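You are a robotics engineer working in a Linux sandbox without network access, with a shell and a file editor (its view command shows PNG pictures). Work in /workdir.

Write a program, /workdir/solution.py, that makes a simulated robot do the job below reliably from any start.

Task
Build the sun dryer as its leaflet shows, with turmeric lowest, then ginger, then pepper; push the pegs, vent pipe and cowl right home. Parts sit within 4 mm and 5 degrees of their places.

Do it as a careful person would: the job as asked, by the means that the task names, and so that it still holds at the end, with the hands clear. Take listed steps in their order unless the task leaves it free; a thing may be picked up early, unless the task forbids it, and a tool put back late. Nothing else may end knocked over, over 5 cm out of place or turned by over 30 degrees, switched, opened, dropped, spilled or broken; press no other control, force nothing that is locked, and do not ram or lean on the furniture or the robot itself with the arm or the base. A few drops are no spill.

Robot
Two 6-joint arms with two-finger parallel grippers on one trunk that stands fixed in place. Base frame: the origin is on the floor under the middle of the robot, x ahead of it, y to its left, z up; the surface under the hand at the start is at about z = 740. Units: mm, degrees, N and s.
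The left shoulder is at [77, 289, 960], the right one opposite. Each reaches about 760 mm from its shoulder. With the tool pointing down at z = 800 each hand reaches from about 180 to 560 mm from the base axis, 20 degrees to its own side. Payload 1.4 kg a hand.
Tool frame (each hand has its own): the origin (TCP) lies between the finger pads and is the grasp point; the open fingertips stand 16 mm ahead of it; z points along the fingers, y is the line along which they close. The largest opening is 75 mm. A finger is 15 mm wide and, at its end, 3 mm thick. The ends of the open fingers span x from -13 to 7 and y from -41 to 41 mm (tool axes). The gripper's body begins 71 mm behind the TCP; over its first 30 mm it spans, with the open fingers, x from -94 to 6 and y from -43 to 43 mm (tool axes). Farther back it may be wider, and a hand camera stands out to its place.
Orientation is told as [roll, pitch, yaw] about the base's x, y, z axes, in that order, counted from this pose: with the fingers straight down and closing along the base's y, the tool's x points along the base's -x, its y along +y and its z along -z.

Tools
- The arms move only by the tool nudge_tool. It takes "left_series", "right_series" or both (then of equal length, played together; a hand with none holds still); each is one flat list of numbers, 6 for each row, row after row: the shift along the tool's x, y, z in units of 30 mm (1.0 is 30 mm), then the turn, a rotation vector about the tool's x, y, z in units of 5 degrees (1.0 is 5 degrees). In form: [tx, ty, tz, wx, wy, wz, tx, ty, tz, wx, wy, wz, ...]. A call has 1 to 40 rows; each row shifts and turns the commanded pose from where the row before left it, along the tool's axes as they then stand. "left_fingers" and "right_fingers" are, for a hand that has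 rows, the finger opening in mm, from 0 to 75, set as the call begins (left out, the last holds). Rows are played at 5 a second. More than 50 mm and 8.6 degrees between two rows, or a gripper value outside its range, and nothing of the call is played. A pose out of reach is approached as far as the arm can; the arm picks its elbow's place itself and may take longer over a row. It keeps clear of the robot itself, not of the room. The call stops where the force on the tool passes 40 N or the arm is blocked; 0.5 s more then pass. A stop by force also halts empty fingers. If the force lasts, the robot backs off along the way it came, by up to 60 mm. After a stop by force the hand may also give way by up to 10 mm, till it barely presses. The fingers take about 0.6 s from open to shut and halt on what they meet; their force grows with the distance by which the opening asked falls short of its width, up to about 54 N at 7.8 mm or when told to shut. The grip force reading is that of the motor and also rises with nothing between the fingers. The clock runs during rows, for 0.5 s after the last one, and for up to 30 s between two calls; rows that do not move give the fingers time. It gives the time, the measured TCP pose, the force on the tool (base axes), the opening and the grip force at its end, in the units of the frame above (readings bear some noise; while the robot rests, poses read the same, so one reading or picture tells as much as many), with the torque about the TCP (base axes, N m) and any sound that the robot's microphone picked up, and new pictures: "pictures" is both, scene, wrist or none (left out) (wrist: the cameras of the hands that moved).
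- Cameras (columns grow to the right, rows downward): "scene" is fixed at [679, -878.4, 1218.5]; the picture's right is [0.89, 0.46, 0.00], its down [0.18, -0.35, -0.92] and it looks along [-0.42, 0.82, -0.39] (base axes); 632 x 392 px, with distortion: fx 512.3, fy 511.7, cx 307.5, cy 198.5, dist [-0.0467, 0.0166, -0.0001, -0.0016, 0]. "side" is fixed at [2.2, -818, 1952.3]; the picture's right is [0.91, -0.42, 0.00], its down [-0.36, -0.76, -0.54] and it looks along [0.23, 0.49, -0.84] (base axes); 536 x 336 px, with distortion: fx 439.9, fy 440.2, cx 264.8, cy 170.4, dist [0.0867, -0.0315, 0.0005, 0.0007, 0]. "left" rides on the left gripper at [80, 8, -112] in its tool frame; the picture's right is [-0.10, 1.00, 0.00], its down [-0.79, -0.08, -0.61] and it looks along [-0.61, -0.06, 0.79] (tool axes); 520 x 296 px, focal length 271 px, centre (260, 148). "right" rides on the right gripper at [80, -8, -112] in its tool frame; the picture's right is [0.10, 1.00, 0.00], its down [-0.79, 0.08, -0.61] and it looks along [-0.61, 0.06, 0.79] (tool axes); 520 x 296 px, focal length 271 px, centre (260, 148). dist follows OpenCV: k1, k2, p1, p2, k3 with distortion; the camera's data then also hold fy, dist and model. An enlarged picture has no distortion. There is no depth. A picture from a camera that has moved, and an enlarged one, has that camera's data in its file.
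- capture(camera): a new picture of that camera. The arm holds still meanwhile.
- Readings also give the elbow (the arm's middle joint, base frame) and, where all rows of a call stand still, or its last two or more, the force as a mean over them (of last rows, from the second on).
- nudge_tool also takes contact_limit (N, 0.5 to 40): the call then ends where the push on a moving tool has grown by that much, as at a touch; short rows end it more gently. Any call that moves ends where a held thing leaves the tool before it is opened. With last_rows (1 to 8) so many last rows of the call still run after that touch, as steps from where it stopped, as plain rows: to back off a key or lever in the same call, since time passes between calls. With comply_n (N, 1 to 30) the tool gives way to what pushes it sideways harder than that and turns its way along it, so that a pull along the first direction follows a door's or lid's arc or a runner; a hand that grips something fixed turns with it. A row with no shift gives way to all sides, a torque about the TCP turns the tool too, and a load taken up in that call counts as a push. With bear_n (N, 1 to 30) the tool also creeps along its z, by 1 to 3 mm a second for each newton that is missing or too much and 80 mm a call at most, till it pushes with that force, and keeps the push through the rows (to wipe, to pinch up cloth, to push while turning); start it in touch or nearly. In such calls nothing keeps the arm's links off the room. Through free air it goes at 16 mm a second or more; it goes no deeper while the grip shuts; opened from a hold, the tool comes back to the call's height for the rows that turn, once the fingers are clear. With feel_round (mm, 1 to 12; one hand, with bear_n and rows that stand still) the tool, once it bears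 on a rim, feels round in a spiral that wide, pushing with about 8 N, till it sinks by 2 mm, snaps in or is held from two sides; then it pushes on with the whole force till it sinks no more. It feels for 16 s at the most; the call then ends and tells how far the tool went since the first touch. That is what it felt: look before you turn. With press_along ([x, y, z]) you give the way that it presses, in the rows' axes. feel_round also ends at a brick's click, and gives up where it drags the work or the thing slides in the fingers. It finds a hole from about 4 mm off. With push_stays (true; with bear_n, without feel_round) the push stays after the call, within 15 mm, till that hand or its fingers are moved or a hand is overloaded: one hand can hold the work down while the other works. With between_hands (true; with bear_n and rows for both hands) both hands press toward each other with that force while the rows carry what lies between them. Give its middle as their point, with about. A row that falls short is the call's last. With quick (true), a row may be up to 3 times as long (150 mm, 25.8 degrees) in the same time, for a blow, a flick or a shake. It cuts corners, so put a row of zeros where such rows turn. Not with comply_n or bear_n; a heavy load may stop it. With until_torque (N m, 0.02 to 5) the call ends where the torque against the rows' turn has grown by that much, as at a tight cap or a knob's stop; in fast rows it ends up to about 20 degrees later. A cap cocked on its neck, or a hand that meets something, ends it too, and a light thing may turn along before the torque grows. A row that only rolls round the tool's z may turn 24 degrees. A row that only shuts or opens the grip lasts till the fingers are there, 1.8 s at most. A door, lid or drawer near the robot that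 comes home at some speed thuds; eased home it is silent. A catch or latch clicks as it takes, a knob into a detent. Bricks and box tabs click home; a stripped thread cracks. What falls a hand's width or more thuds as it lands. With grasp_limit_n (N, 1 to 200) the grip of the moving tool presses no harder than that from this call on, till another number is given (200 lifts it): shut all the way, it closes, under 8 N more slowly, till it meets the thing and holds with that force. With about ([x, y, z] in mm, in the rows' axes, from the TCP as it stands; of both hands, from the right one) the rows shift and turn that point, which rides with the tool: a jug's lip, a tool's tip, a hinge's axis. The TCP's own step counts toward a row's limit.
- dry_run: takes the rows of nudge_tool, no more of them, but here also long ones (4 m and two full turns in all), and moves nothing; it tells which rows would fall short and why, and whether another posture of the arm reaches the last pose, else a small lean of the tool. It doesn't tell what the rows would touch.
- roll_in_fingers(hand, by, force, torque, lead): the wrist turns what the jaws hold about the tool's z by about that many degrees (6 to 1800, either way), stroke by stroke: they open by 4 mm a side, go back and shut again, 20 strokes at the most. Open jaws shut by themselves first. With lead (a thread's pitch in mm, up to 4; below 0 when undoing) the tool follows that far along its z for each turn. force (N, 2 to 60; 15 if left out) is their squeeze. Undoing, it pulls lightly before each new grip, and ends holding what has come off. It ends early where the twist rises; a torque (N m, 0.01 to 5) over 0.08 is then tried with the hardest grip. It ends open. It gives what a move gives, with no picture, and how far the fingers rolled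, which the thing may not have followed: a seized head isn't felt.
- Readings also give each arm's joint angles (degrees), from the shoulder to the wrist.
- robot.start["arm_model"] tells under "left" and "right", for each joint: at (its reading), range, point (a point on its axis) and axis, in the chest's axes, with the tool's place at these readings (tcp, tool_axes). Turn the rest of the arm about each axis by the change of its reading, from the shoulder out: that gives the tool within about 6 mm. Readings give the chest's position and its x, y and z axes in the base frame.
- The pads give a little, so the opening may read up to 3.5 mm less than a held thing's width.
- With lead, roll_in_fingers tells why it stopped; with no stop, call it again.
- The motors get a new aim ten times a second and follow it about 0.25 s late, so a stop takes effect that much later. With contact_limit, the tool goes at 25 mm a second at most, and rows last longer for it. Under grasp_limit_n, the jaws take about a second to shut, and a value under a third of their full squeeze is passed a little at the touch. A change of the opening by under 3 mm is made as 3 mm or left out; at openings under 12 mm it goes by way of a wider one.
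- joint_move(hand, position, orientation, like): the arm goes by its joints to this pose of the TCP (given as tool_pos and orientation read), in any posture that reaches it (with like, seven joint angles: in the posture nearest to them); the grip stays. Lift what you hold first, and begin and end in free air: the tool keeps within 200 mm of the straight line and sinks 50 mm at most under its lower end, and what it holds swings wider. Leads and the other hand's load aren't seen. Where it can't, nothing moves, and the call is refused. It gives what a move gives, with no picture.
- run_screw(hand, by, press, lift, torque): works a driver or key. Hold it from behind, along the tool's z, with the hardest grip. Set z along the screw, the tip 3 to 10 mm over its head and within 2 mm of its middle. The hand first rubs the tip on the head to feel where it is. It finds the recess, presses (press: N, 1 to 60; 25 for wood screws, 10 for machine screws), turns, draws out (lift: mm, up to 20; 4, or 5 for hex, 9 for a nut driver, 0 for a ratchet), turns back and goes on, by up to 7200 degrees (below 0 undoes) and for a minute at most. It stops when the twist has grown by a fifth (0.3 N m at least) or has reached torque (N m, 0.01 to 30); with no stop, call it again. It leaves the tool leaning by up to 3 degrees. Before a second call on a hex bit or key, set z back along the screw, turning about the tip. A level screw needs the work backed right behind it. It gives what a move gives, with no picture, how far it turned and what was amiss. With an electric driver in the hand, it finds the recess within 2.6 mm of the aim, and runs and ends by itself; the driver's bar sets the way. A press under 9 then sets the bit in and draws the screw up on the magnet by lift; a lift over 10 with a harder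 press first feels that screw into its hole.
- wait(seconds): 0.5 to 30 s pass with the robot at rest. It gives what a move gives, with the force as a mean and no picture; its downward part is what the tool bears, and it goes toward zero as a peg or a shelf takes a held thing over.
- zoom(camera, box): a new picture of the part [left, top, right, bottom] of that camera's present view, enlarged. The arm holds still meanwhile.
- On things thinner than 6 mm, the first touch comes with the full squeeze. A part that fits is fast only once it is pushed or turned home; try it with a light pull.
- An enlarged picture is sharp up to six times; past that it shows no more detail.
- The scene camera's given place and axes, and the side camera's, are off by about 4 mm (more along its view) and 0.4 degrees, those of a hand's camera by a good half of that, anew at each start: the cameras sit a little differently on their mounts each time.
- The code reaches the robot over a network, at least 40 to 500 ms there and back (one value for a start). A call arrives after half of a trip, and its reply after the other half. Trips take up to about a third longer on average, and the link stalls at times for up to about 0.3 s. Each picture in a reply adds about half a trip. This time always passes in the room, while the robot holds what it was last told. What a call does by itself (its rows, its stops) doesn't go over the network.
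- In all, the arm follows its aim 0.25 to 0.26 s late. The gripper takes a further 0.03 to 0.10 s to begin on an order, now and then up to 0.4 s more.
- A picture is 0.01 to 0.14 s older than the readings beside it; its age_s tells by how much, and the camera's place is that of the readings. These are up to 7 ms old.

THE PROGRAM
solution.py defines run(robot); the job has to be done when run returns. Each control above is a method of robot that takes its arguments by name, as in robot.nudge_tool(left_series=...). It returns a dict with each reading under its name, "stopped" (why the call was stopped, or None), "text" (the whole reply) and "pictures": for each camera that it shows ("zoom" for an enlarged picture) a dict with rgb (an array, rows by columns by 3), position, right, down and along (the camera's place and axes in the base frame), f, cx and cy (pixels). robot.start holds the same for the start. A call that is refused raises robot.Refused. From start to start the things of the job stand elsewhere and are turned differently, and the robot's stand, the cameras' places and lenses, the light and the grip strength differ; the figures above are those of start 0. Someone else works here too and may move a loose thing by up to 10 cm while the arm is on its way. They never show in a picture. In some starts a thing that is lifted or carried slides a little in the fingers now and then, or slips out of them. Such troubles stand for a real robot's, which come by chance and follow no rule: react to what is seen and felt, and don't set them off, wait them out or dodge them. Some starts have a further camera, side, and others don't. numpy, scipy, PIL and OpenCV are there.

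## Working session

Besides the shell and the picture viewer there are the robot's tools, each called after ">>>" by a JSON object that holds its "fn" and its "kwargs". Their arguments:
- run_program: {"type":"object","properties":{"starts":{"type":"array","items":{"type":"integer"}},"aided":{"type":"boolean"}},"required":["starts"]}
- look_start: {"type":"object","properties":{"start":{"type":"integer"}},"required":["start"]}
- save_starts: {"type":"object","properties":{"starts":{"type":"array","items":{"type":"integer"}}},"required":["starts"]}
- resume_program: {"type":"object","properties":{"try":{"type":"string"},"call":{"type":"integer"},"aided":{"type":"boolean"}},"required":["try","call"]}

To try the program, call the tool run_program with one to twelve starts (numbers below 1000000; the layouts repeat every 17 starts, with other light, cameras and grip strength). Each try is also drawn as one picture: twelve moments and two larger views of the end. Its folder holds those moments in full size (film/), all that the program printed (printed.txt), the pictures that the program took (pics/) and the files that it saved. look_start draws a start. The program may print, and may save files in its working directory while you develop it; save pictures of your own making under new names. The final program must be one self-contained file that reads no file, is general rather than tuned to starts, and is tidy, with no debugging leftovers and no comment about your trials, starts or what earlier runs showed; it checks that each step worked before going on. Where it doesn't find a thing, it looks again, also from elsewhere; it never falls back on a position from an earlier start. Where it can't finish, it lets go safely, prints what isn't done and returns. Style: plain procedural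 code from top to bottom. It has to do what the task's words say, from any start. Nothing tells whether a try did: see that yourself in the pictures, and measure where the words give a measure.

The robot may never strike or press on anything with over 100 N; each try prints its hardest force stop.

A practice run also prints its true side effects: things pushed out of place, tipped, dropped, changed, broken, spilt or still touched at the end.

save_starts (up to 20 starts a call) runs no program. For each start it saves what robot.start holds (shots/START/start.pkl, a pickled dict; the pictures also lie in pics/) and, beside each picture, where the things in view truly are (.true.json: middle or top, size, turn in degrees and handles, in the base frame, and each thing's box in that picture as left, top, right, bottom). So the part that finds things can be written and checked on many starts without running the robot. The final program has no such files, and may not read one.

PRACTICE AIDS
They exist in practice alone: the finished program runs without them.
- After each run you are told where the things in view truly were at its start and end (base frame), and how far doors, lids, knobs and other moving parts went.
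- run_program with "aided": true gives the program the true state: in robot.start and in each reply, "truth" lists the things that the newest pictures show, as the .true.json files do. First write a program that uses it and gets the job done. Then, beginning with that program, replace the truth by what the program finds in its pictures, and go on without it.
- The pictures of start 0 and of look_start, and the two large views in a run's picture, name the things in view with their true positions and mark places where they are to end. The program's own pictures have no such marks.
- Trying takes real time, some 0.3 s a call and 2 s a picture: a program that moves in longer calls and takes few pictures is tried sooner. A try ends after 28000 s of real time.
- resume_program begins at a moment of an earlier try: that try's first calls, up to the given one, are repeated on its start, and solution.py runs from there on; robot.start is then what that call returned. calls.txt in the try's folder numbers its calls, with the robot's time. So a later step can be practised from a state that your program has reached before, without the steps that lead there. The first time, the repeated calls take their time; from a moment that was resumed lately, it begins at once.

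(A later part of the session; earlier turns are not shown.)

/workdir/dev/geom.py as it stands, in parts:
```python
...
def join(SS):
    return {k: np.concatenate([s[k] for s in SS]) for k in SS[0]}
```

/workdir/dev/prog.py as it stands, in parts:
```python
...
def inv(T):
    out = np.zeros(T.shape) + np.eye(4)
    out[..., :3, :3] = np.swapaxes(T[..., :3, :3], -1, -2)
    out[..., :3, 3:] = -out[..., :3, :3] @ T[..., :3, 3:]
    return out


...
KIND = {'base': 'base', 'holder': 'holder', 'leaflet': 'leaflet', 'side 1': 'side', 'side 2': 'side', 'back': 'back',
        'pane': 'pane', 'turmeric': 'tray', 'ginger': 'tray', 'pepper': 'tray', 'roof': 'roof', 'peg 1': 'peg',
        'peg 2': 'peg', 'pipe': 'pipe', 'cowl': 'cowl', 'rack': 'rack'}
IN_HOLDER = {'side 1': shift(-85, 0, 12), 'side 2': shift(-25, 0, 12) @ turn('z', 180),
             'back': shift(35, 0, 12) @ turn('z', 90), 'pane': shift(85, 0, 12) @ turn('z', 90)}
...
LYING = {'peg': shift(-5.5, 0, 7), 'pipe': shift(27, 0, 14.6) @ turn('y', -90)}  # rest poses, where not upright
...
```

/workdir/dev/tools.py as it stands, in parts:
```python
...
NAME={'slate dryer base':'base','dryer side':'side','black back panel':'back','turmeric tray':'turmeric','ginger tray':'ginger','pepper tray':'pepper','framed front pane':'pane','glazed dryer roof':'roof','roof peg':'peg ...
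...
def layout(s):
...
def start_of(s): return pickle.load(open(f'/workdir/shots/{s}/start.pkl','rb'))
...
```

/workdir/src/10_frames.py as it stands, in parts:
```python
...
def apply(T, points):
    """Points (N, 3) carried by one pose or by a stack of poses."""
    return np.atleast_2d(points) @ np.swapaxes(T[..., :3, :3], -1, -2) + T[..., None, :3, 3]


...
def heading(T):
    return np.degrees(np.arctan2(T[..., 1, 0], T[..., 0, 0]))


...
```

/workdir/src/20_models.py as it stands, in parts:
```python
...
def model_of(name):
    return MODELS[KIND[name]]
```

```bash
cd /workdir && cat src/30_filter.py src/40_vision.py src/60_plan.py dev/tools.py
```

```text
# ---------------------------------------------------------------- the filter

# An arm's errors: six joint offsets, the give of joints 2 to 6 (degrees per N m), and two backlash widths.
ARM_MEAN = np.array([0, 0, 0, 0, 0, 0, 0.04, 0.02, 0.31, 0.47, 0.47, 0.13, 0.12])
ARM_SPREAD = np.array([0.5, 0.5, 0.5, 3.5, 2.0, 2.0, 0.02, 0.04, 0.08, 0.15, 0.2, 0.03, 0.03])
TOOL_SLACK = spread(0.3, 0.05)


def allocate(count):
    start = len(W['x'])
    W['x'] = np.r_[W['x'], np.zeros(count)]
    W['P'] = np.pad(W['P'], (0, count))
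    return slice(start, start + count)


def put(name, parent, pose, cov):
    """Starts the estimate of a frame afresh: its pose in its parent and the covariance in its own axes."""
    at = W['nodes'][name]['at'] if name in W['nodes'] else allocate(6)
    W['nodes'][name] = dict(parent=parent, pose=pose, at=at)
    W['x'][at] = W['P'][at] = W['P'][:, at] = 0
    W['P'][at, at] = cov


def loosen(name, cov):
    at = W['nodes'][name]['at']
    W['P'][at, at] += cov


def level_spread(name, pose, mm, degrees):
    """Covariance, in its own axes, of a thing that may have slid and turned on a level surface."""
    A = adjoint(pose)
    A[:3, 3:] = 0
    cov = A.T @ spread((mm, mm, 0.15), (0.08, 0.08, degrees)) @ A
    return without_spin(name, cov)


def without_spin(name, cov):
    if model_of(name)['turns'] == 0:
        cov = cov.copy()
        cov[5] = cov[:, 5] = 0
        cov[5, 5] = 1e-8
    return cov


def start_filter(start):
    W.update(x=np.zeros(0), P=np.zeros((0, 0)), nodes={}, arms={}, things=[], held=dict.fromkeys(HANDS), state={})
    for hand in HANDS:
        W['arms'][hand] = allocate(len(ARM_MEAN))
        W['x'][W['arms'][hand]] = ARM_MEAN
        put('mount ' + hand, None, nominal_mount(hand) @ turn('y', -0.6), np.eye(6))
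        put(hand, 'arm', np.eye(4), TOOL_SLACK)
    take_readings(start)
    W['cameras'] = {}
    for camera, picture in start['pictures'].items():
        pose = shift(*picture['position'])
        pose[:3, :3] = Rotation.from_matrix(np.transpose([picture['right'], picture['down'], picture['along']])).as_matrix()
        if camera in HANDS:
            put('eye ' + camera, camera, inv(W['state'][camera]['read']) @ pose, np.eye(6))
        else:
            put('eye ' + camera, None, pose, np.eye(6))
        W['cameras'][camera] = dict(f=picture['f'], cx=picture['cx'], cy=picture['cy'], size=picture['rgb'].shape[1::-1])
    forget_calibration()


def forget_calibration():
    """Keeps the estimates of the robot's errors but gives them their full uncertainty."""
    blocks = [(W['arms'][hand], np.diag(ARM_SPREAD ** 2)) for hand in HANDS]
    blocks += [(W['nodes']['mount ' + hand]['at'], spread((15, 5, 5), (0.3, 0.45, 0.05))) for hand in HANDS]
    blocks += [(W['nodes']['eye ' + camera]['at'], spread((1.5, 1.5, 2.5), 0.2) if camera in HANDS else spread((4, 4, 7), 0.4))
               for camera in W['cameras']]
    for at, cov in blocks:
        W['P'][at] = W['P'][:, at] = 0
        W['P'][at, at] = cov


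def take_readings(reply):
    for hand in HANDS:
        if hand + '_tool_pos' not in reply:
            continue
        roll, pitch, yaw = reply[hand + '_orientation']
        read = shift(*reply[hand + '_tool_pos']) @ turn('z', yaw) @ turn('y', pitch) @ turn('x', roll) @ DOWN
        coarse = np.delete(reply[hand + '_joint angles'], 2)
        q = solve_joints(hand, read, nominal_mount(hand))
        if not np.abs(q - coarse).max() < 1:
            q = coarse
        old = W['state'].get(hand, dict(q=q, play=0.0))
        set_state(hand, dict(read=read, q=q, play=turret_play(old, q), gap=reply[hand + '_finger_gap'],
                             force=np.array(reply[hand + '_ft_force'])))


def turret_play(state, q):
    """Where the first joint stands in its backlash, from -1 to 1, after a move to q."""
    return np.clip(state['play'] - (q[0] - state['q'][0]) / ARM_MEAN[11], -1, 1)


def set_state(hand, state):
    if hand in W['state'] and np.abs(state['q'] - W['state'][hand]['q']).max() > 3:
        put(hand, 'arm', np.eye(4), TOOL_SLACK)
    elif hand in W['state'] and np.abs(state['q'] - W['state'][hand]['q']).max() > 0.2:
        loosen(hand, TOOL_SLACK / 4)
    W['state'][hand] = state


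def error_terms(hand, q, play):
    """The matrix that turns an arm's error figures into the errors of its six joints."""
    name = W['held'][hand]
    load = (model_of(name)['kg'], apply(W['nodes'][name]['pose'], model_of(name)['middle'])[0]) if name else (0.0, (0, 0, 0))
    torques = gravity_torques(hand, q, load)
    return np.column_stack([np.eye(6), np.diag(torques)[:, 1:], np.eye(6)[0] * play, np.tanh(torques / 0.05)])


def true_joints(hand):
    state = W['state'][hand]
    return state['q'] + error_terms(hand, state['q'], state['play']) @ W['x'][W['arms'][hand]]


def locate(name):
    """A frame's pose, and how its twist in the world depends on the filter's state."""
    node = W['nodes'][name]
    if node['parent'] is None:
        T, J = np.eye(4), np.zeros((6, len(W['x'])))
    elif node['parent'] == 'arm':
        state = W['state'][name]
        if 'terms' not in state or state['load'] != W['held'][name]:
            state.update(terms=error_terms(name, state['q'], state['play']), load=W['held'][name])
        mount, J = locate('mount ' + name)
        frames = link_frames(name, state['q'] + state['terms'] @ W['x'][W['arms'][name]], mount)
        points, axes = joint_axes(name, frames)
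        J[:, W['arms'][name]] = np.radians(np.hstack([np.cross(points, axes), axes]).T) @ state['terms']
        T = frames[5]
    else:
        T, J = locate(node['parent'])
    T = T @ node['pose'] @ from_twist(W['x'][node['at']])
    J[:, node['at']] += adjoint(T)
    return T, J


def pose(name):
    return locate(name)[0]


def relative(name, frame):
    """Pose of one frame in another, and its derivative in the former's axes."""
    (A, JA), (B, JB) = locate(name), locate(frame)
    return inv(B) @ A, adjoint(inv(A)) @ (JA - JB)


def doubt(name, frame):
    """Largest standard deviation (mm) of the corners of a thing, as seen from another frame."""
    G = relative(name, frame)[1]
    corners = model_of(name)['corners']
    corners = box(*np.column_stack([corners.min(0), corners.max(0)]).ravel())
    moves = np.array([adjoint(shift(*-corner))[:3] @ G for corner in corners])
    return np.sqrt(np.linalg.eigvalsh(moves @ W['P'] @ np.swapaxes(moves, 1, 2)).max())


def fuse(name, frame, seen, info, pull, floor):
    """Takes in that a thing was seen at a pose in a frame; info and pull are the fit's normal equations there."""
    soften = np.linalg.inv(np.eye(6) + info @ floor)
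    info, pull = soften @ info, soften @ pull
    before = W['x'].copy()
    for _ in range(3):
        expected, G = relative(name, frame)
        gain = W['P'] @ G.T @ np.linalg.inv(np.eye(6) + info @ G @ W['P'] @ G.T)
        W['x'] = before + gain @ (info @ (to_twist(inv(expected) @ seen) + G @ (W['x'] - before)) + pull)
    P = W['P'] - gain @ info @ G @ W['P']
    W['P'] = (P + P.T) / 2
# ---------------------------------------------------------------- fitting models to pictures

LIGHT_AND_HUE = np.array([[0.33, 0.34, 0.33], [1.0, 0.0, -1.0]], np.float32).T
HAND_MODELS = {}


def make_picture(camera, data):
    """A picture without distortion, with the state of the arms when it was taken."""
    rgb = np.ascontiguousarray(data['rgb'])
    if 'dist' in data:
        K = np.array([[data['f'], 0, data['cx'] - 0.5], [0, data['fy'], data['cy'] - 0.5], [0, 0, 1]])
        square = K.copy()
        square[1, 1] = data['f']
        rgb = cv2.undistort(rgb, K, np.asarray(data['dist'], float), None, square)
    return dict(camera=camera, eye='eye ' + camera, rgb=rgb, f=data['f'], cx=data['cx'], cy=data['cy'],
                size=rgb.shape[1::-1], state=dict(W['state']))


def layer(picture, key):
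    """Filtered versions of a picture; only those of the last one used are kept."""
    if W.get('layers', {}).get('of') is not picture:
        smooth = cv2.GaussianBlur(picture['rgb'].astype(np.float32), (0, 0), 0.6)
        W['layers'] = {'of': picture, 'smooth': smooth, 'log': np.log(smooth + 20)}
    layers = W['layers']
    if key not in layers:
        blurred = cv2.GaussianBlur(layers['log'] @ LIGHT_AND_HUE, (0, 0), key)
        slopes = np.dstack([cv2.Sobel(blurred, -1, 1, 0), cv2.Sobel(blurred, -1, 0, 1)]) * (key + 0.4) * 0.31
        layers[key] = slopes
    return layers[key]


def sample(image, uv, method=cv2.INTER_LINEAR, border=cv2.BORDER_CONSTANT):
    uv = uv.astype(np.float32)
    return cv2.remap(image, uv[..., 0], uv[..., 1], method, borderMode=border)


def project(lens, points):
    return points[..., :2] / np.maximum(points[..., 2:], 1) * lens['f'] + (lens['cx'] - 0.5, lens['cy'] - 0.5)


def rays_through(lens, uv):
    return np.column_stack([(uv - (lens['cx'] - 0.5, lens['cy'] - 0.5)) / lens['f'], np.ones(len(uv))])


def within(lens, uv, margin):
    return (uv > margin).all(-1) & (uv < np.subtract(lens['size'], margin + 1)).all(-1)


def cast(solids, rays, shrink=0.0, faces=True):
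    """Depth, material and normal where rays from the origin meet a list of (model, pose)."""
    depth, material, normal = np.full(len(rays), np.inf), np.zeros(len(rays), int), np.zeros((len(rays), 3))
    unit = rays / np.linalg.norm(rays, axis=1)[:, None]
    for model, T in solids:
        middle = apply(T, model['middle'])[0]
        near = np.flatnonzero(middle @ middle - np.maximum(unit @ middle, 0) ** 2 < model['radius'] ** 2)
        if not len(near):
            continue
        normals = model['planes'][:, :3] @ T[:3, :3].T
        heights = (normals @ T[:3, 3] - model['planes'][:, 3] - shrink).astype(np.float32)
        slopes = rays[near].astype(np.float32) @ normals.T.astype(np.float32) + np.float32(1e-12)
        cuts = heights / slopes
        entries = np.where(slopes < 0, cuts, -np.inf)
        entry = np.maximum.reduceat(entries, model['first'], 1)
        entry[(entry > np.minimum.reduceat(np.where(slopes > 0, cuts, np.inf), model['first'], 1)) | (entry <= 0)] = np.inf
        solid, hit = entry.argmin(1), entry.min(1)
        first = hit < depth[near]
        depth[near[first]] = hit[first]
        if faces:
            material[near[first]] = model['materials'][solid[first]]
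            normal[near[first]] = normals[np.where(model['owner'] == solid[first, None], entries[first], -np.inf).argmax(1)]
    return depth, material, normal


def stage(camera, leave_out=()):
    """All that may hide something from a camera, in the camera's frame."""
    to_camera = inv(pose('eye ' + camera))
    solids = [(model_of(name), to_camera @ pose(name)) for name in W['things'] if name not in leave_out]
    solids.append((SLAB_MODEL, to_camera))
    balls = []
    for hand in HANDS:
        gap = round(W['state'][hand]['gap'])
        if gap not in HAND_MODELS:
            HAND_MODELS[gap] = hand_model(gap)
        solids.append((HAND_MODELS[gap], to_camera @ pose(hand)))
        if hand != camera:
            centres, radii = arm_balls(hand, true_joints(hand))
            balls.append(np.column_stack([apply(to_camera, centres), radii]))
    return dict(solids=solids, balls=np.vstack(balls), up=to_camera[:3, 2], to_camera=to_camera)


def behind_balls(points, balls):
    distance = np.linalg.norm(points, axis=1)
    along = np.clip(points @ balls[:, :3].T / distance[:, None], 0, distance[:, None])
    return ((balls[:, :3] ** 2).sum(1) - 2 * along * (points @ balls[:, :3].T) / distance[:, None] + along ** 2
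            < balls[:, 3] ** 2).any(1)


def in_sight(points, solids, balls):
    depth = cast(solids, points / points[:, 2:], 0.04, False)[0]
    return (depth > points[:, 2] - 0.02) & ~behind_balls(points, balls)


def subset(samples, keep):
    return {key: values[keep] for key, values in samples.items()}


def edge_samples(lens, model, T, scene, count=450):
    """Points along those edges of a model that should show, with the step in colour expected across them."""
    corners = apply(T, model['corners'])
    edges = model['edges'][(corners[model['edges'], 2] > 15).all(1)]
    a, b = project(lens, corners[edges[:, 0]]), project(lens, corners[edges[:, 1]])
    length = np.linalg.norm(b - a, axis=1)
    pitch = np.clip(np.minimum(length, 500).sum() / count / 3, 2.5, 9)
    number = np.where(length > 1, np.clip(np.round(length / pitch), 1, 150), 0).astype(int)
    edge = np.repeat(np.arange(len(edges)), number)
    part = ((np.arange(len(edge)) - np.repeat(np.cumsum(number) - number, number) + 0.5) / number[edge])[:, None]
    points = model['corners'][edges[edge, 0]] * (1 - part) + model['corners'][edges[edge, 1]] * part
    direction = (b - a)[edge] / length[edge, None]
    samples = dict(point=points, uv=project(lens, apply(T, points)), normal=direction[:, ::-1] * (-1, 1),
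                   weight=np.minimum(length[edge] / number[edge] / min(pitch, 4), 1))
    samples = subset(samples, within(lens, samples['uv'], 3))
    solids = scene['solids'] + [(model, T)]
    samples = subset(samples, in_sight(apply(T, samples['point']), solids, scene['balls']))
    sides = []
    for offset in (-0.8, 0.8):
        rays = rays_through(lens, samples['uv'] + offset * samples['normal'])
        depth, material, normal = cast(solids, rays)
        normal[np.isinf(depth)] = scene['up']
        light = 0.55 + 0.45 * np.maximum(normal @ scene['up'], -0.2)
        sides.append((rays * np.minimum(depth, 1e4)[:, None], material, normal, LOG_COLOURS[material] + np.log(light)[:, None]))
    (point0, material0, normal0, colour0), (point1, material1, normal1, colour1) = sides
    samples['step'] = colour1 - colour0
    gap = np.abs(((point1 - point0) * normal0).sum(1))
    samples['worth'] = samples['weight'] * np.clip(np.linalg.norm(samples['step'], axis=1), 0.1, 0.6) / 0.6
    return subset(samples, (material0 != material1) | ((normal0 * normal1).sum(1) < 0.9) | (gap > 4))


def sample_slopes(lens, samples, T):
    """How far each sample moves across its edge (px) for a twist of the model."""
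    points, normal = apply(T, samples['point']), samples['normal']
    g = lens['f'] / points[:, 2:] * np.column_stack([normal, -(normal * points[:, :2]).sum(1) / points[:, 2]]) @ T[:3, :3]
    return np.hstack([g, np.cross(samples['point'], g)])


def nearby_edges(picture, samples, reach):
    """For each sample, the offsets of the picture's edges across it and how well each suits the expected step."""
    offsets = np.arange(-reach - 1, reach + 1.01, 0.5)
    across = samples['uv'][:, None] + offsets[:, None] * samples['normal'][:, None]
    along = (samples['normal'][:, ::-1] * (1, -1))[:, None]
    colours = sum(sample(layer(picture, 'smooth'), across + k * along, cv2.INTER_CUBIC, cv2.BORDER_REPLICATE)
                  for k in (-1.3, 0, 1.3)) / 3
    steps = colours[:, 2:] - colours[:, :-2]
    size = np.linalg.norm(steps, axis=2)
    before, here, after = size[:, :-2], size[:, 1:-1], size[:, 2:]
    place = offsets[2:-2] + 0.25 * (before - after) / np.minimum(before - 2 * here + after, -1e-6)
    steps = (steps / (colours[:, 1:-1] + 20))[:, 1:-1]
    strength, expected = np.linalg.norm(steps, axis=2), np.linalg.norm(samples['step'], axis=1)[:, None]
    likeness = (steps * samples['step'][:, None]).sum(2) / (strength * expected + 1e-6)
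    sure = np.clip(expected / 0.5, 0, 1)
    suits = strength ** 2 / (strength ** 2 + (0.03 + 0.06 * sure) ** 2) * (1 - 0.85 * sure * (1 - np.clip(0.3 + likeness, 0, 1)))
    suits *= (here > before) & (here >= after)
    best = np.argsort(-suits, 1)[:, :4]
    return np.take_along_axis(place, best, 1), np.take_along_axis(suits, best, 1)


def agreement(picture, samples, poses, blur):
    """How well the picture's slopes, blurred, agree with the samples, for each of many poses."""
    slopes = sample(layer(picture, blur), project(picture, apply(poses, samples['point'])))
    expected = samples['step'] @ LIGHT_AND_HUE
    expected /= np.linalg.norm(expected, axis=1)[:, None] + 0.1
    expected = np.hstack([expected * samples['normal'][:, :1], expected * samples['normal'][:, 1:]]).astype(np.float32)
    return np.tanh(np.einsum('hnc,nc->hn', slopes, expected) / 0.3) @ samples['worth'] / samples['worth'].sum()


def search_poses(picture, samples, T, cov):
    """A few poses within the covariance that suit the picture, found from coarse to fine."""
    samples = subset(samples, RNG.permutation(len(samples['uv']))[:200])
    J = sample_slopes(picture, samples, T)
    metric, info = J.T @ J / len(J), np.linalg.inv(cov)
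    width = np.sqrt(np.trace(metric @ cov))
    tries = RNG.standard_normal((int(np.clip(60 * width, 300, 1500)), 6)) @ np.linalg.cholesky(cov).T
    tries[0] = 0
    for blur in [b for b in (8, 8, 5, 5, 3, 3, 2, 2, 1.2, 1.2) if b < max(0.6 * width, 1.3)]:
        score = agreement(picture, samples, T @ from_twist(tries), blur) - 0.004 * ((tries @ info) * tries).sum(1)
        tries, best = tries[np.argsort(-score)[:200]], []
        while len(tries) and len(best) < 15:
            best.append(tries[0])
            tries = tries[(((tries - best[-1]) @ metric) * (tries - best[-1])).sum(1) > blur ** 2 / 2]
        best = np.array(best)
        steps = RNG.standard_normal((300, 6)) @ np.linalg.cholesky(np.linalg.inv(info + 4 * metric / blur ** 2)).T
        tries = np.vstack([best, best[(len(best) * RNG.random(300) ** 2).astype(int)] + steps])
    return T @ from_twist(best[:2])


def refine(picture, samples, T, expected, cov, widths):
    """Moves a pose until its edges lie on the picture's. Gives the pose, the share that matches and the normal equations."""
    samples = dict(samples, uv=project(picture, apply(T, samples['point'])))
    place, suits = nearby_edges(picture, samples, int(2 * widths[0] + 1))
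    J, prior, x = sample_slopes(picture, samples, T), np.linalg.inv(cov), np.zeros(6)
    home = prior @ to_twist(inv(T) @ expected)
    for width in widths:
        share = suits * np.exp(-0.5 * ((place - (J @ x)[:, None]) / width) ** 2)
        total = share.sum(1)
        weight = samples['weight'] * total / (total + 0.15) / max(width, 1.0) ** 2
        info, pull = (J.T * weight) @ J, J.T @ (weight * (share * place).sum(1) / (total + 1e-12))
        x = np.linalg.solve(info + prior, pull + home)
    match = np.minimum(share.max(1) / 0.5, 1) @ samples['worth'] / samples['worth'].sum()
    return dict(pose=T @ from_twist(x), match=match, info=info, pull=pull - info @ x, worth=samples['worth'].sum())


def fit_model(picture, model, T, cov, scene, least=12):
    """The best fit of a model near a pose in the camera, or None where too little of it shows."""
    samples = edge_samples(picture, model, T, scene)
    if samples['worth'].sum() < least:
        return None
    J = sample_slopes(picture, samples, T)
    width = np.sqrt(np.trace(J.T @ J @ cov) / len(J))
    starts = [T] + (list(search_poses(picture, samples, T, cov)) if width > 1.5 else [])
    fits = [refine(picture, samples, start, T, cov, (1.6, 1.4, 1.2, 1.0, 0.9, 0.8)) for start in starts]
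    fit = max(fits, key=lambda f: f['match'])
    if np.abs(J @ to_twist(inv(T) @ fit['pose'])).max() > 2.5:
        samples = edge_samples(picture, model, fit['pose'], scene)
        if samples['worth'].sum() < least:
            return None
    return dict(refine(picture, samples, fit['pose'], T, cov, (1.0, 0.8, 0.7, 0.7, 0.7)), width=width)


def fit_thing(picture, name, least=12):
    T, G = relative(name, picture['eye'])
    cov = G @ W['P'] @ G.T + without_spin(name, spread(0.25, 0.05))
    return fit_model(picture, model_of(name), T, cov, stage(picture['camera'], [name]), least)


def accept(picture, name, fit):
    """Hands a fit to the filter, allowing for the errors of the model itself."""
    T = fit['pose']
    sight = T[:3, :3].T @ T[:3, 3]
    floor = spread(0.15, 0.07)
    floor[:3, :3] += np.outer(sight, sight) * (0.15 / model_of(name)['radius']) ** 2
    fuse(name, picture['eye'], T, fit['info'], fit['pull'], floor)
# ---------------------------------------------------------------- clearance

SLAB = (-90, 157, -425, 425, 783, 850)  # the robot's own table-like mount
SLAB_MODEL = make_model([('robot', box(*SLAB))], [SLAB])
ARM_BALLS = ((0, [(0, 0, -70, 50), (10, 0, -10, 55)]),
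             (1, [(0, 0, z, 38) for z in (60, 110, 160, 210)] + [(0, 0, 264, 52)]),
             (2, [(x, 0, 60, 38) for x in (30, 75, 120, 165, 205)] + [(245, 0, 60, 46)]),
             (3, [(35, 0, 40, 40), (74, 0, 40, 44)]),
             (5, [(-44, 0, -170, 38), (-44, 0, -135, 34), (-44, 0, -105, 36), (-76, 0, -100, 20), (86, 0, -122, 23)]
              + [(x, 0, -123, 13) for x in (-5, 13, 31, 49, 67)]))


def arm_balls(hand, q):
    """Centres and radii of the balls that stand for an arm, down to its gripper's body."""
    frames = link_frames(hand, q, pose('mount ' + hand))
    centres = [apply(frames[link], np.array(balls)[:, :3]) for link, balls in ARM_BALLS]
    return np.concatenate(centres, -2), np.array([ball[3] for _, balls in ARM_BALLS for ball in balls], float)
import os
os.environ['OPENBLAS_NUM_THREADS']='1'
import sys,pickle,json,glob,time
sys.path.insert(0,'/workdir/dev')
import prog
from prog import *
from PIL import Image
np.set_printoptions(precision=2,suppress=True,linewidth=170)
NAME={'slate dryer base':'base','dryer side':'side','black back panel':'back','turmeric tray':'turmeric','ginger tray':'ginger','pepper tray':'pepper','framed front pane':'pane','glazed dryer roof':'roof','roof peg':'peg','black vent pipe':'pipe','vent cowl':'cowl','panel holder':'holder','sun dryer leaflet':'leaflet'}
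def tpose(t):
    n=NAME[t['name']];c=t['centre'];T=shift(c[0],c[1],t['foot_top_z'][0])@turn('z',t['yaw'])
    if n=='side': return T@shift(-5)
    if n=='leaflet': return T@turn('z',90)@shift(-96.5)
    return T@LYING.get(n,np.eye(4))
def layout(s):
    th={}
    for f in sorted(glob.glob(f'/workdir/shots/{s%17}/pics/*.true.json')):
        for t in json.load(open(f))['things']:
            if t['name'] in NAME: th[(t['name'],tuple(t['centre']))]=t
    out={}
    for t in sorted(th.values(),key=lambda t:-t['centre'][1]):
        n=NAME[t['name']]
        if n in('side','peg'): n+=' 2' if n+' 1' in out else ' 1'
        out[n]=tpose(t)
    if 'holder' not in out: out['holder']=out['side 1']@inv(IN_HOLDER['side 1'])
    return out
def start_of(s): return pickle.load(open(f'/workdir/shots/{s}/start.pkl','rb'))
def set_truth(s,mm=.4,deg=.3):
    for n,T in layout(s).items():
        put(n,None,T,level_spread(n,T,mm,deg));W['things'].append(n)
def overlay(pic,names=None,scale=2,gamma=1):
    img=cv2.resize(pic['rgb'],None,fx=scale,fy=scale,interpolation=cv2.INTER_CUBIC)
    if gamma!=1: img=(255*(img/255.)**gamma).astype(np.uint8)
    for n in names or W['things']:
        S=edge_samples(pic,model_of(n),relative(n,pic['eye'])[0],stage(pic['camera'],[n]))
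        for u,nn in zip(S['uv'],S['normal']):
            t=np.array([nn[1],-nn[0]])*.7
            a,b=[tuple(int(round(v)) for v in (((u+w*t)+.5)*scale-.5)*16) for w in(-1,1)]
            cv2.line(img,a,b,(0,255,0),1,cv2.LINE_AA,4)
    return img
def sheet(ims,cols,path='/tmp/m.png',labels=None):
    H=max(i.shape[0] for i in ims);Wd=max(i.shape[1] for i in ims);rows=-(-len(ims)//cols)
    m=np.zeros((rows*H,cols*Wd,3),np.uint8)
    for k,i in enumerate(ims):
        m[k//cols*H:k//cols*H+i.shape[0],k%cols*Wd:k%cols*Wd+i.shape[1]]=i
        if labels: cv2.putText(m,str(labels[k]),(k%cols*Wd+4,k//cols*H+14),0,.5,(255,255,0))
    Image.fromarray(m).save(path)
```

View /workdir/start0/pics/000_scene.png

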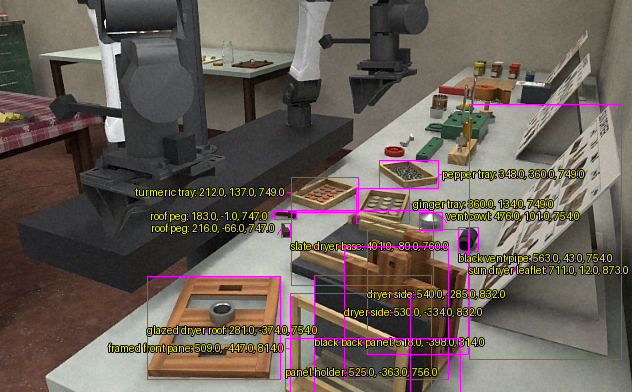

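```bash
cd /workdir && cat solution.py && ls runs runs/009_start0 && cat dev/explore.py && python3 - <<'E'
import sys;sys.path.insert(0,'dev')
from tools import *
for s in range(17):
    L=layout(s);st=start_of(s)
    print(s,'cams',list(st['pictures']),np.round(st['pictures']['scene']['position']))
    print('  ',' '.join(f"{n}({T[0,3]:.0f},{T[1,3]:.0f},{heading(T@inv(LYING.get(KIND[n],np.eye(4)))):.0f})" for n,T in L.items() if n not in IN_HOLDER))
E
```

```text
import sys;sys.path.insert(0,'/workdir/dev')
from explore import *
LOG=[]
PTS=np.array([(0,45,16),(0,-45,16),(-94,60,-55),(-94,-60,-55),(100,0,-110),(-44,0,-166),(-110,0,-170),(6,60,-60),(6,-60,-60)])
def safe(h,q):
    T=fk(h,q);P=PTS@T[:3,:3].T+T[:3,3]
    return (P[:,2]>np.where((P[:,1]<-80)&(P[:,0]>350),945,np.where(P[:,0]<220,890,860))).all() and (P[:,0]<540+(P[:,2]-760)*.5).all() and P[:,0].min()>100 and (P[:,1]*SIGN[h]>-200).all()
def go(robot,h,r,q1):
    q0=read_q(r,h);n=int(np.abs(q1-q0).max()/2.5)+3;n=min(n,38)
    s=(1-np.cos(np.linspace(0,np.pi,n+1)))/2
    Ts=[fk(h,q0+(q1-q0)*a) for a in s];rows=[]
    for A,B in zip(Ts,Ts[1:]):
        D=inv(A)@B;rows+=[*(D[:3,3]/30),*(Rotation.from_matrix(D[:3,:3]).as_rotvec(degrees=True)/5)]
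    return robot.nudge_tool(**{h+'_series':[float(v) for v in rows]+[0]*12},pictures='wrist')
def run(robot):
    r=robot.start;rng=np.random.default_rng(1)
    things=[t for t in r['truth'] if t['name'] in('slate dryer base','glazed dryer roof','panel holder','ginger tray','turmeric tray','pepper tray')]
    for h,o in(('left','right'),('right','left')):
        r=jm(robot,o,fk(o,[-35,-10,85,70,90,0]))
        n=0
        while n<40:
            q=np.array([rng.uniform(-30,80),rng.uniform(-30,65),rng.uniform(30,130),rng.uniform(-10,82),rng.uniform(40,140),rng.uniform(-110,110)])
            if not safe(h,q):continue
            C=inv(fk(h,q)@cam_tool(h));k=0
            for t in things:
                c=C@[*t['centre'],1]
                if 150<c[2]<480 and abs(c[0]/c[2])<.6 and -.42<c[1]/c[2]<-.05: k+=1+(t['name'][-1]!='y')
            if k<2: continue
            q0=read_q(r,h)
            if np.abs(q-q0).max()>110 or not all(safe(h,q0+(q-q0)*a) for a in np.linspace(.1,1,12)):continue
            try: r=go(robot,h,r,q)
            except robot.Refused as e: print('ref',e);continue
            if r['stopped']: print(r['stopped'])
            LOG.append(dict(h=h,q0=q0,qc=q,r={k:v for k,v in r.items() if k!='pictures'},pic=r['pictures'][h]));n+=1
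    pickle.dump(LOG,open('cal.pkl','wb'))
runs:
002_start1
003_start0
004_start1
005_start0
006_start15
006_start6
006_start8
007_start15
007_start6
008_start0
009_start0
009_start10
009_start3

runs/009_start0:
cal.pkl
calls.txt
film
film.png
pics
printed.txt
solution.py
import sys;sys.path.insert(0,'/workdir/dev')
from kin import *
import pickle
def cam_tool(h):
    s=SIGN[h]
    R=np.array([[-0.0975*s,-0.787,-0.6091],[0.9952,-0.0772*s,-0.0596*s],[0,-0.6121,0.7908]])
    U,_,V=np.linalg.svd(R)
    return frame((79.5,7.75*s,-112),U@V)
def view_pose(h,target,elev,azim,dist,pix=(260,60),zmin=770,boxes=()):
    """camera sits at azimuth azim from the target"""
    d=-np.array([np.cos(np.radians(elev))*np.cos(np.radians(azim)),np.cos(np.radians(elev))*np.sin(np.radians(azim)),np.sin(np.radians(elev))])
    eye=np.array(target)-d*dist
    ray=np.array([pix[0]-260,pix[1]-148,271.1]);ray/=np.linalg.norm(ray)
    R0=Rotation.align_vectors([d],[ray])[0].as_matrix()
    best=None
    pts=np.array([[x,y,z] for x,y,z in [(0,41,16),(0,-41,16),(-94,50,-71),(-94,-50,-71),(95,0,-105),(-80,0,-200),(-44,0,-280),(6,50,-71),(6,-50,-71)]])
    for a in range(0,360,5):
        C=frame(eye,rot(d,a)@R0);T=C@inv(cam_tool(h));q=ik(h,T);m=margin(q)
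        if m<4: continue
        P=pts@T[:3,:3].T+T[:3,3]
        if P[:,2].min()<zmin: continue
        if any((np.hypot(P[:,0]-b[0],P[:,1]-b[1])<b[2]).__and__(P[:,2]<b[3]).any() for b in boxes): continue
        if (P[:,0]>640).any(): continue
        sc=min(m,20)-abs(q[5])*.1-abs(q[4]-90)*.1
        if best is None or sc>best[0]: best=(sc,T,q)
def jm(robot,h,T):
    return robot.joint_move(hand=h,position=[float(v) for v in T[:3,3]],orientation=[float(v) for v in to_rpy(T)])
def truth(r,name,k=0):
    L=[t for t in r['truth'] if t['name']==name]
    return L[k]
0 cams ['scene', 'right', 'left', 'side'] [ 679. -878. 1218.]
   pepper(348,360,-43) turmeric(212,137,-102) ginger(360,134,-81) cowl(476,101,-147) pipe(562,16,-92) leaflet(614,12,0) peg 1(188,1,-157) peg 2(220,-70,131) base(401,-89,-98) holder(525,-363,-101) roof(281,-374,-64)
1 cams ['scene', 'right', 'left', 'side'] [   3.  832. 1174.]
   pepper(385,371,82) cowl(601,283,-101) pipe(630,169,-61) turmeric(337,176,162) ginger(501,157,-86) peg 1(286,31,11) base(485,-80,69) peg 2(323,-119,-176) holder(579,-365,-112) roof(356,-403,-97)
2 cams ['scene', 'right', 'left', 'side'] [ 112. 1000. 1220.]
   pepper(488,483,107) cowl(571,352,-89) ginger(404,273,-66) pipe(568,251,5) turmeric(254,191,-92) peg 1(307,62,-73) base(447,26,-93) peg 2(318,-102,173) roof(302,-246,-87) holder(498,-300,-97)
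3 cams ['scene', 'right', 'left', 'side'] [ 596. -991. 1211.]
   pepper(384,272,12) cowl(589,261,-1) ginger(429,110,-89) pipe(537,130,70) turmeric(259,39,-89) leaflet(598,-14,-3) peg 1(283,-68,-161) base(453,-126,0) peg 2(308,-260,142) holder(550,-405,-92) roof(320,-436,-95)
4 cams ['scene', 'right', 'left', 'side'] [ 435. -955. 1247.]
   pepper(349,278,-163) cowl(501,218,146) turmeric(223,107,101) ginger(367,94,-89) pipe(538,19,-74) leaflet(586,-34,-1) base(424,-133,-97) peg 1(262,-174,-29) peg 2(216,-256,23) holder(498,-401,-87) roof(309,-409,-90)
5 cams ['scene', 'right', 'left', 'side'] [ 101.  860. 1192.]
   pepper(289,365,175) cowl(524,238,-167) ginger(409,202,-90) turmeric(239,173,54) pipe(549,77,-69) leaflet(609,102,-4) peg 1(256,-1,84) base(448,-73,178) peg 2(274,-88,-90) roof(273,-296,-89) holder(450,-332,-88)
6 cams ['scene', 'right', 'left', 'side'] [ -66. -938. 1206.]
   pepper(427,342,91) cowl(577,301,-60) pipe(607,181,33) ginger(475,120,-102) turmeric(293,117,-77) peg 1(238,-73,174) base(467,-128,-34) peg 2(280,-220,-150) roof(310,-409,-99) holder(568,-425,-84)
7 cams ['scene', 'right', 'left', 'side'] [ -353. -1551.  1433.]
   pepper(397,346,38) cowl(538,123,-55) ginger(419,106,-81) turmeric(284,105,-85) pipe(593,51,13) peg 1(299,-51,-147) base(474,-126,167) peg 2(235,-204,-96) holder(535,-387,-72) roof(293,-420,-94)
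8 cams ['scene', 'right', 'left', 'side'] [  122. -1056.  1184.]
   pepper(311,216,4) cowl(565,136,134) turmeric(278,58,135) ginger(435,55,-90) pipe(527,-26,-129) peg 1(246,-55,-6) base(471,-190,26) peg 2(275,-313,-1) holder(589,-467,-96) roof(357,-501,-87)
9 cams ['scene', 'right', 'left', 'side'] [  194. -1070.  1076.]
   pepper(475,318,-84) cowl(410,193,-112) turmeric(236,67,-98) ginger(375,67,-81) pipe(516,62,88) leaflet(609,-83,4) peg 1(266,-100,-77) base(396,-150,-87) peg 2(257,-204,15) holder(477,-428,-92) roof(293,-449,87)
10 cams ['scene', 'right', 'left', 'side'] [ -59. 1282. 1315.]
   pepper(521,457,135) cowl(568,308,57) turmeric(289,273,171) ginger(453,269,-91) pipe(583,159,-75) peg 1(333,160,99) peg 2(265,60,-168) base(467,-3,24) holder(585,-270,-80) roof(300,-329,94)
11 cams ['scene', 'right', 'left', 'side'] [  171. -1008.  1176.]
   pepper(259,172,64) ginger(412,96,-100) cowl(595,46,-98) turmeric(279,-44,93) pipe(565,-85,130) base(446,-155,-90) peg 1(322,-256,-83) peg 2(253,-274,-105) roof(317,-437,-89) holder(503,-442,-92)
12 cams ['scene', 'right', 'left', 'side'] [   76. -1284.  1353.]
   pepper(225,275,131) cowl(574,249,100) pipe(496,162,126) ginger(396,99,-83) turmeric(201,42,-100) peg 1(230,-77,132) base(421,-115,-19) peg 2(208,-146,-110) roof(305,-396,-103) holder(557,-401,-63)
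13 cams ['scene', 'right', 'left', 'side'] [  612. -1029.  1174.]
   pepper(391,298,-106) cowl(548,217,-33) ginger(457,67,-92) turmeric(281,64,-27) pipe(538,8,-173) peg 1(272,-154,-80) base(480,-173,-84) peg 2(275,-259,-123) roof(386,-447,-80) holder(583,-471,-84)
14 cams ['scene', 'right', 'left', 'side'] [ 508. -860. 1156.]
   pepper(345,448,-11) cowl(568,331,169) turmeric(286,291,-88) ginger(451,243,-94) leaflet(641,156,4) pipe(565,59,-124) peg 1(272,48,73) base(430,8,-93) peg 2(237,-48,-144) roof(304,-255,-95) holder(493,-302,-86)
15 cams ['scene', 'right', 'left', 'side'] [-113.  894. 1306.]
   pepper(458,486,-31) turmeric(263,376,-96) cowl(496,346,-120) ginger(389,282,-92) pipe(487,256,-151) leaflet(621,216,-2) peg 1(288,97,-169) base(489,2,91) peg 2(296,-31,170) holder(504,-269,-81) roof(312,-285,-95)
16 cams ['scene', 'right', 'left', 'side'] [ -37.  885. 1196.]
   pepper(484,405,175) turmeric(257,357,179) cowl(508,258,-141) ginger(279,203,-110) leaflet(594,103,-1) pipe(548,104,60) peg 1(215,-17,-6) base(398,-25,-86) peg 2(167,-209,87) holder(571,-303,-121) roof(309,-331,87)
```

```bash
cd /workdir && head -8 runs/009_start0/calls.txt | cut -c1-220; python3 - <<'E'
import sys;sys.path.insert(0,'dev')
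from tools import *
r=pickle.load(open('runs/009_start0/cal.pkl','rb'))[3]['r'];print(r['text'][:900]);print(list(r))
for s in range(17):
    th={}
    for f in sorted(glob.glob(f'/workdir/shots/{s}/pics/*.true.json')):
        for t in json.load(open(f))['things']:
            if t['name'] not in NAME: th[(t['name'],tuple(t['centre']))]=t
    L=layout(s);ymax=max(apply(T,model_of(n)['corners'])[:,1].max() for n,T in L.items() if n!='leaflet')
    print(s,round(ymax),[(t['name'][:12],np.round(t['centre']).astype(int).tolist()) for t in sorted(th.values(),key=lambda t:t['centre'][1])[:3]])
E
```

```text
1 1.1 s joint_move
2 7.6 s nudge_tool
3 11.4 s nudge_tool
4 19.2 s nudge_tool
5 25.9 s nudge_tool
6 32.6 s nudge_tool
7 41.5 s nudge_tool
8 48.9 s nudge_tool
time_s: 25.9
left_tool_pos: [467.3, 67.3, 969.0]
left_orientation: [11.7, -12.0, -111.9]
left_ft_force: [-2.6, 3.2, -0.9]
left_mean force: [-4.36, 3.25, -1.96]
left_ft_torque: [0.04, 0.02, 0.0]
left_finger_gap: 74.9
left_finger_force: 0.1
left_joint angles: [31.5, 34.4, 0.0, 62.2, 69.6, 80.4, -77.9]
left_elbow: [204.1, 211.2, 1178.1]
right_tool_pos: [303.8, -471.7, 1119.2]
right_orientation: [-0.2, -35.1, -34.8]
right_ft_force: [0.2, -1.1, -0.2]
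right_mean force: [-0.12, 0.54, -0.14]
right_ft_torque: [-0.07, -0.03, -0.01]
right_finger_gap: 74.9
right_finger_force: 0.1
right_joint angles: [-35.0, -9.9, 0.0, 85.0, 69.8, 90.1, -0.2]
right_elbow: [38.9, -285.0, 1220.1]
left joints allow a turn about the tool's z of: [40.0, -200.0]
chest position: [-0.1, -0.0, 959.8]
chest axes: [[1.0, 0.0, 0.0], [0.0, 1.0, 0.0], [0.0, 0.0, 1.0]]
['stopped', 'text', 'time_s', 'left_tool_pos', 'left_orientation', 'left_ft_force', 'left_mean force', 'left_ft_torque', 'left_finger_gap', 'left_finger_force', 'left_joint angles', 'left_elbow', 'right_tool_pos', 'right_orientation', 'right_ft_force', 'right_mean force', 'right_ft_torque', 'right_finger_gap', 'right_finger_force', 'right_joint angles', 'right_elbow', "left joints allow a turn about the tool's z of", 'chest position', 'chest axes', 'truth']
0 442 []
1 447 [('red handwhee', [360, 525, 748])]
2 563 []
3 334 [('red handwhee', [310, 475, 748])]
4 345 []
5 420 []
6 413 []
7 426 [('red handwhee', [310, 475, 748])]
8 270 [('red handwhee', [310, 425, 748])]
9 393 [('red handwhee', [260, 475, 748])]
10 539 []
11 254 [('red handwhee', [310, 425, 748])]
12 358 []
13 377 [('red handwhee', [310, 425, 748]), ('press beam', [400, 495, 750]), ('wing nut', [315, 515, 749])]
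14 509 []
15 563 []
16 460 []
```

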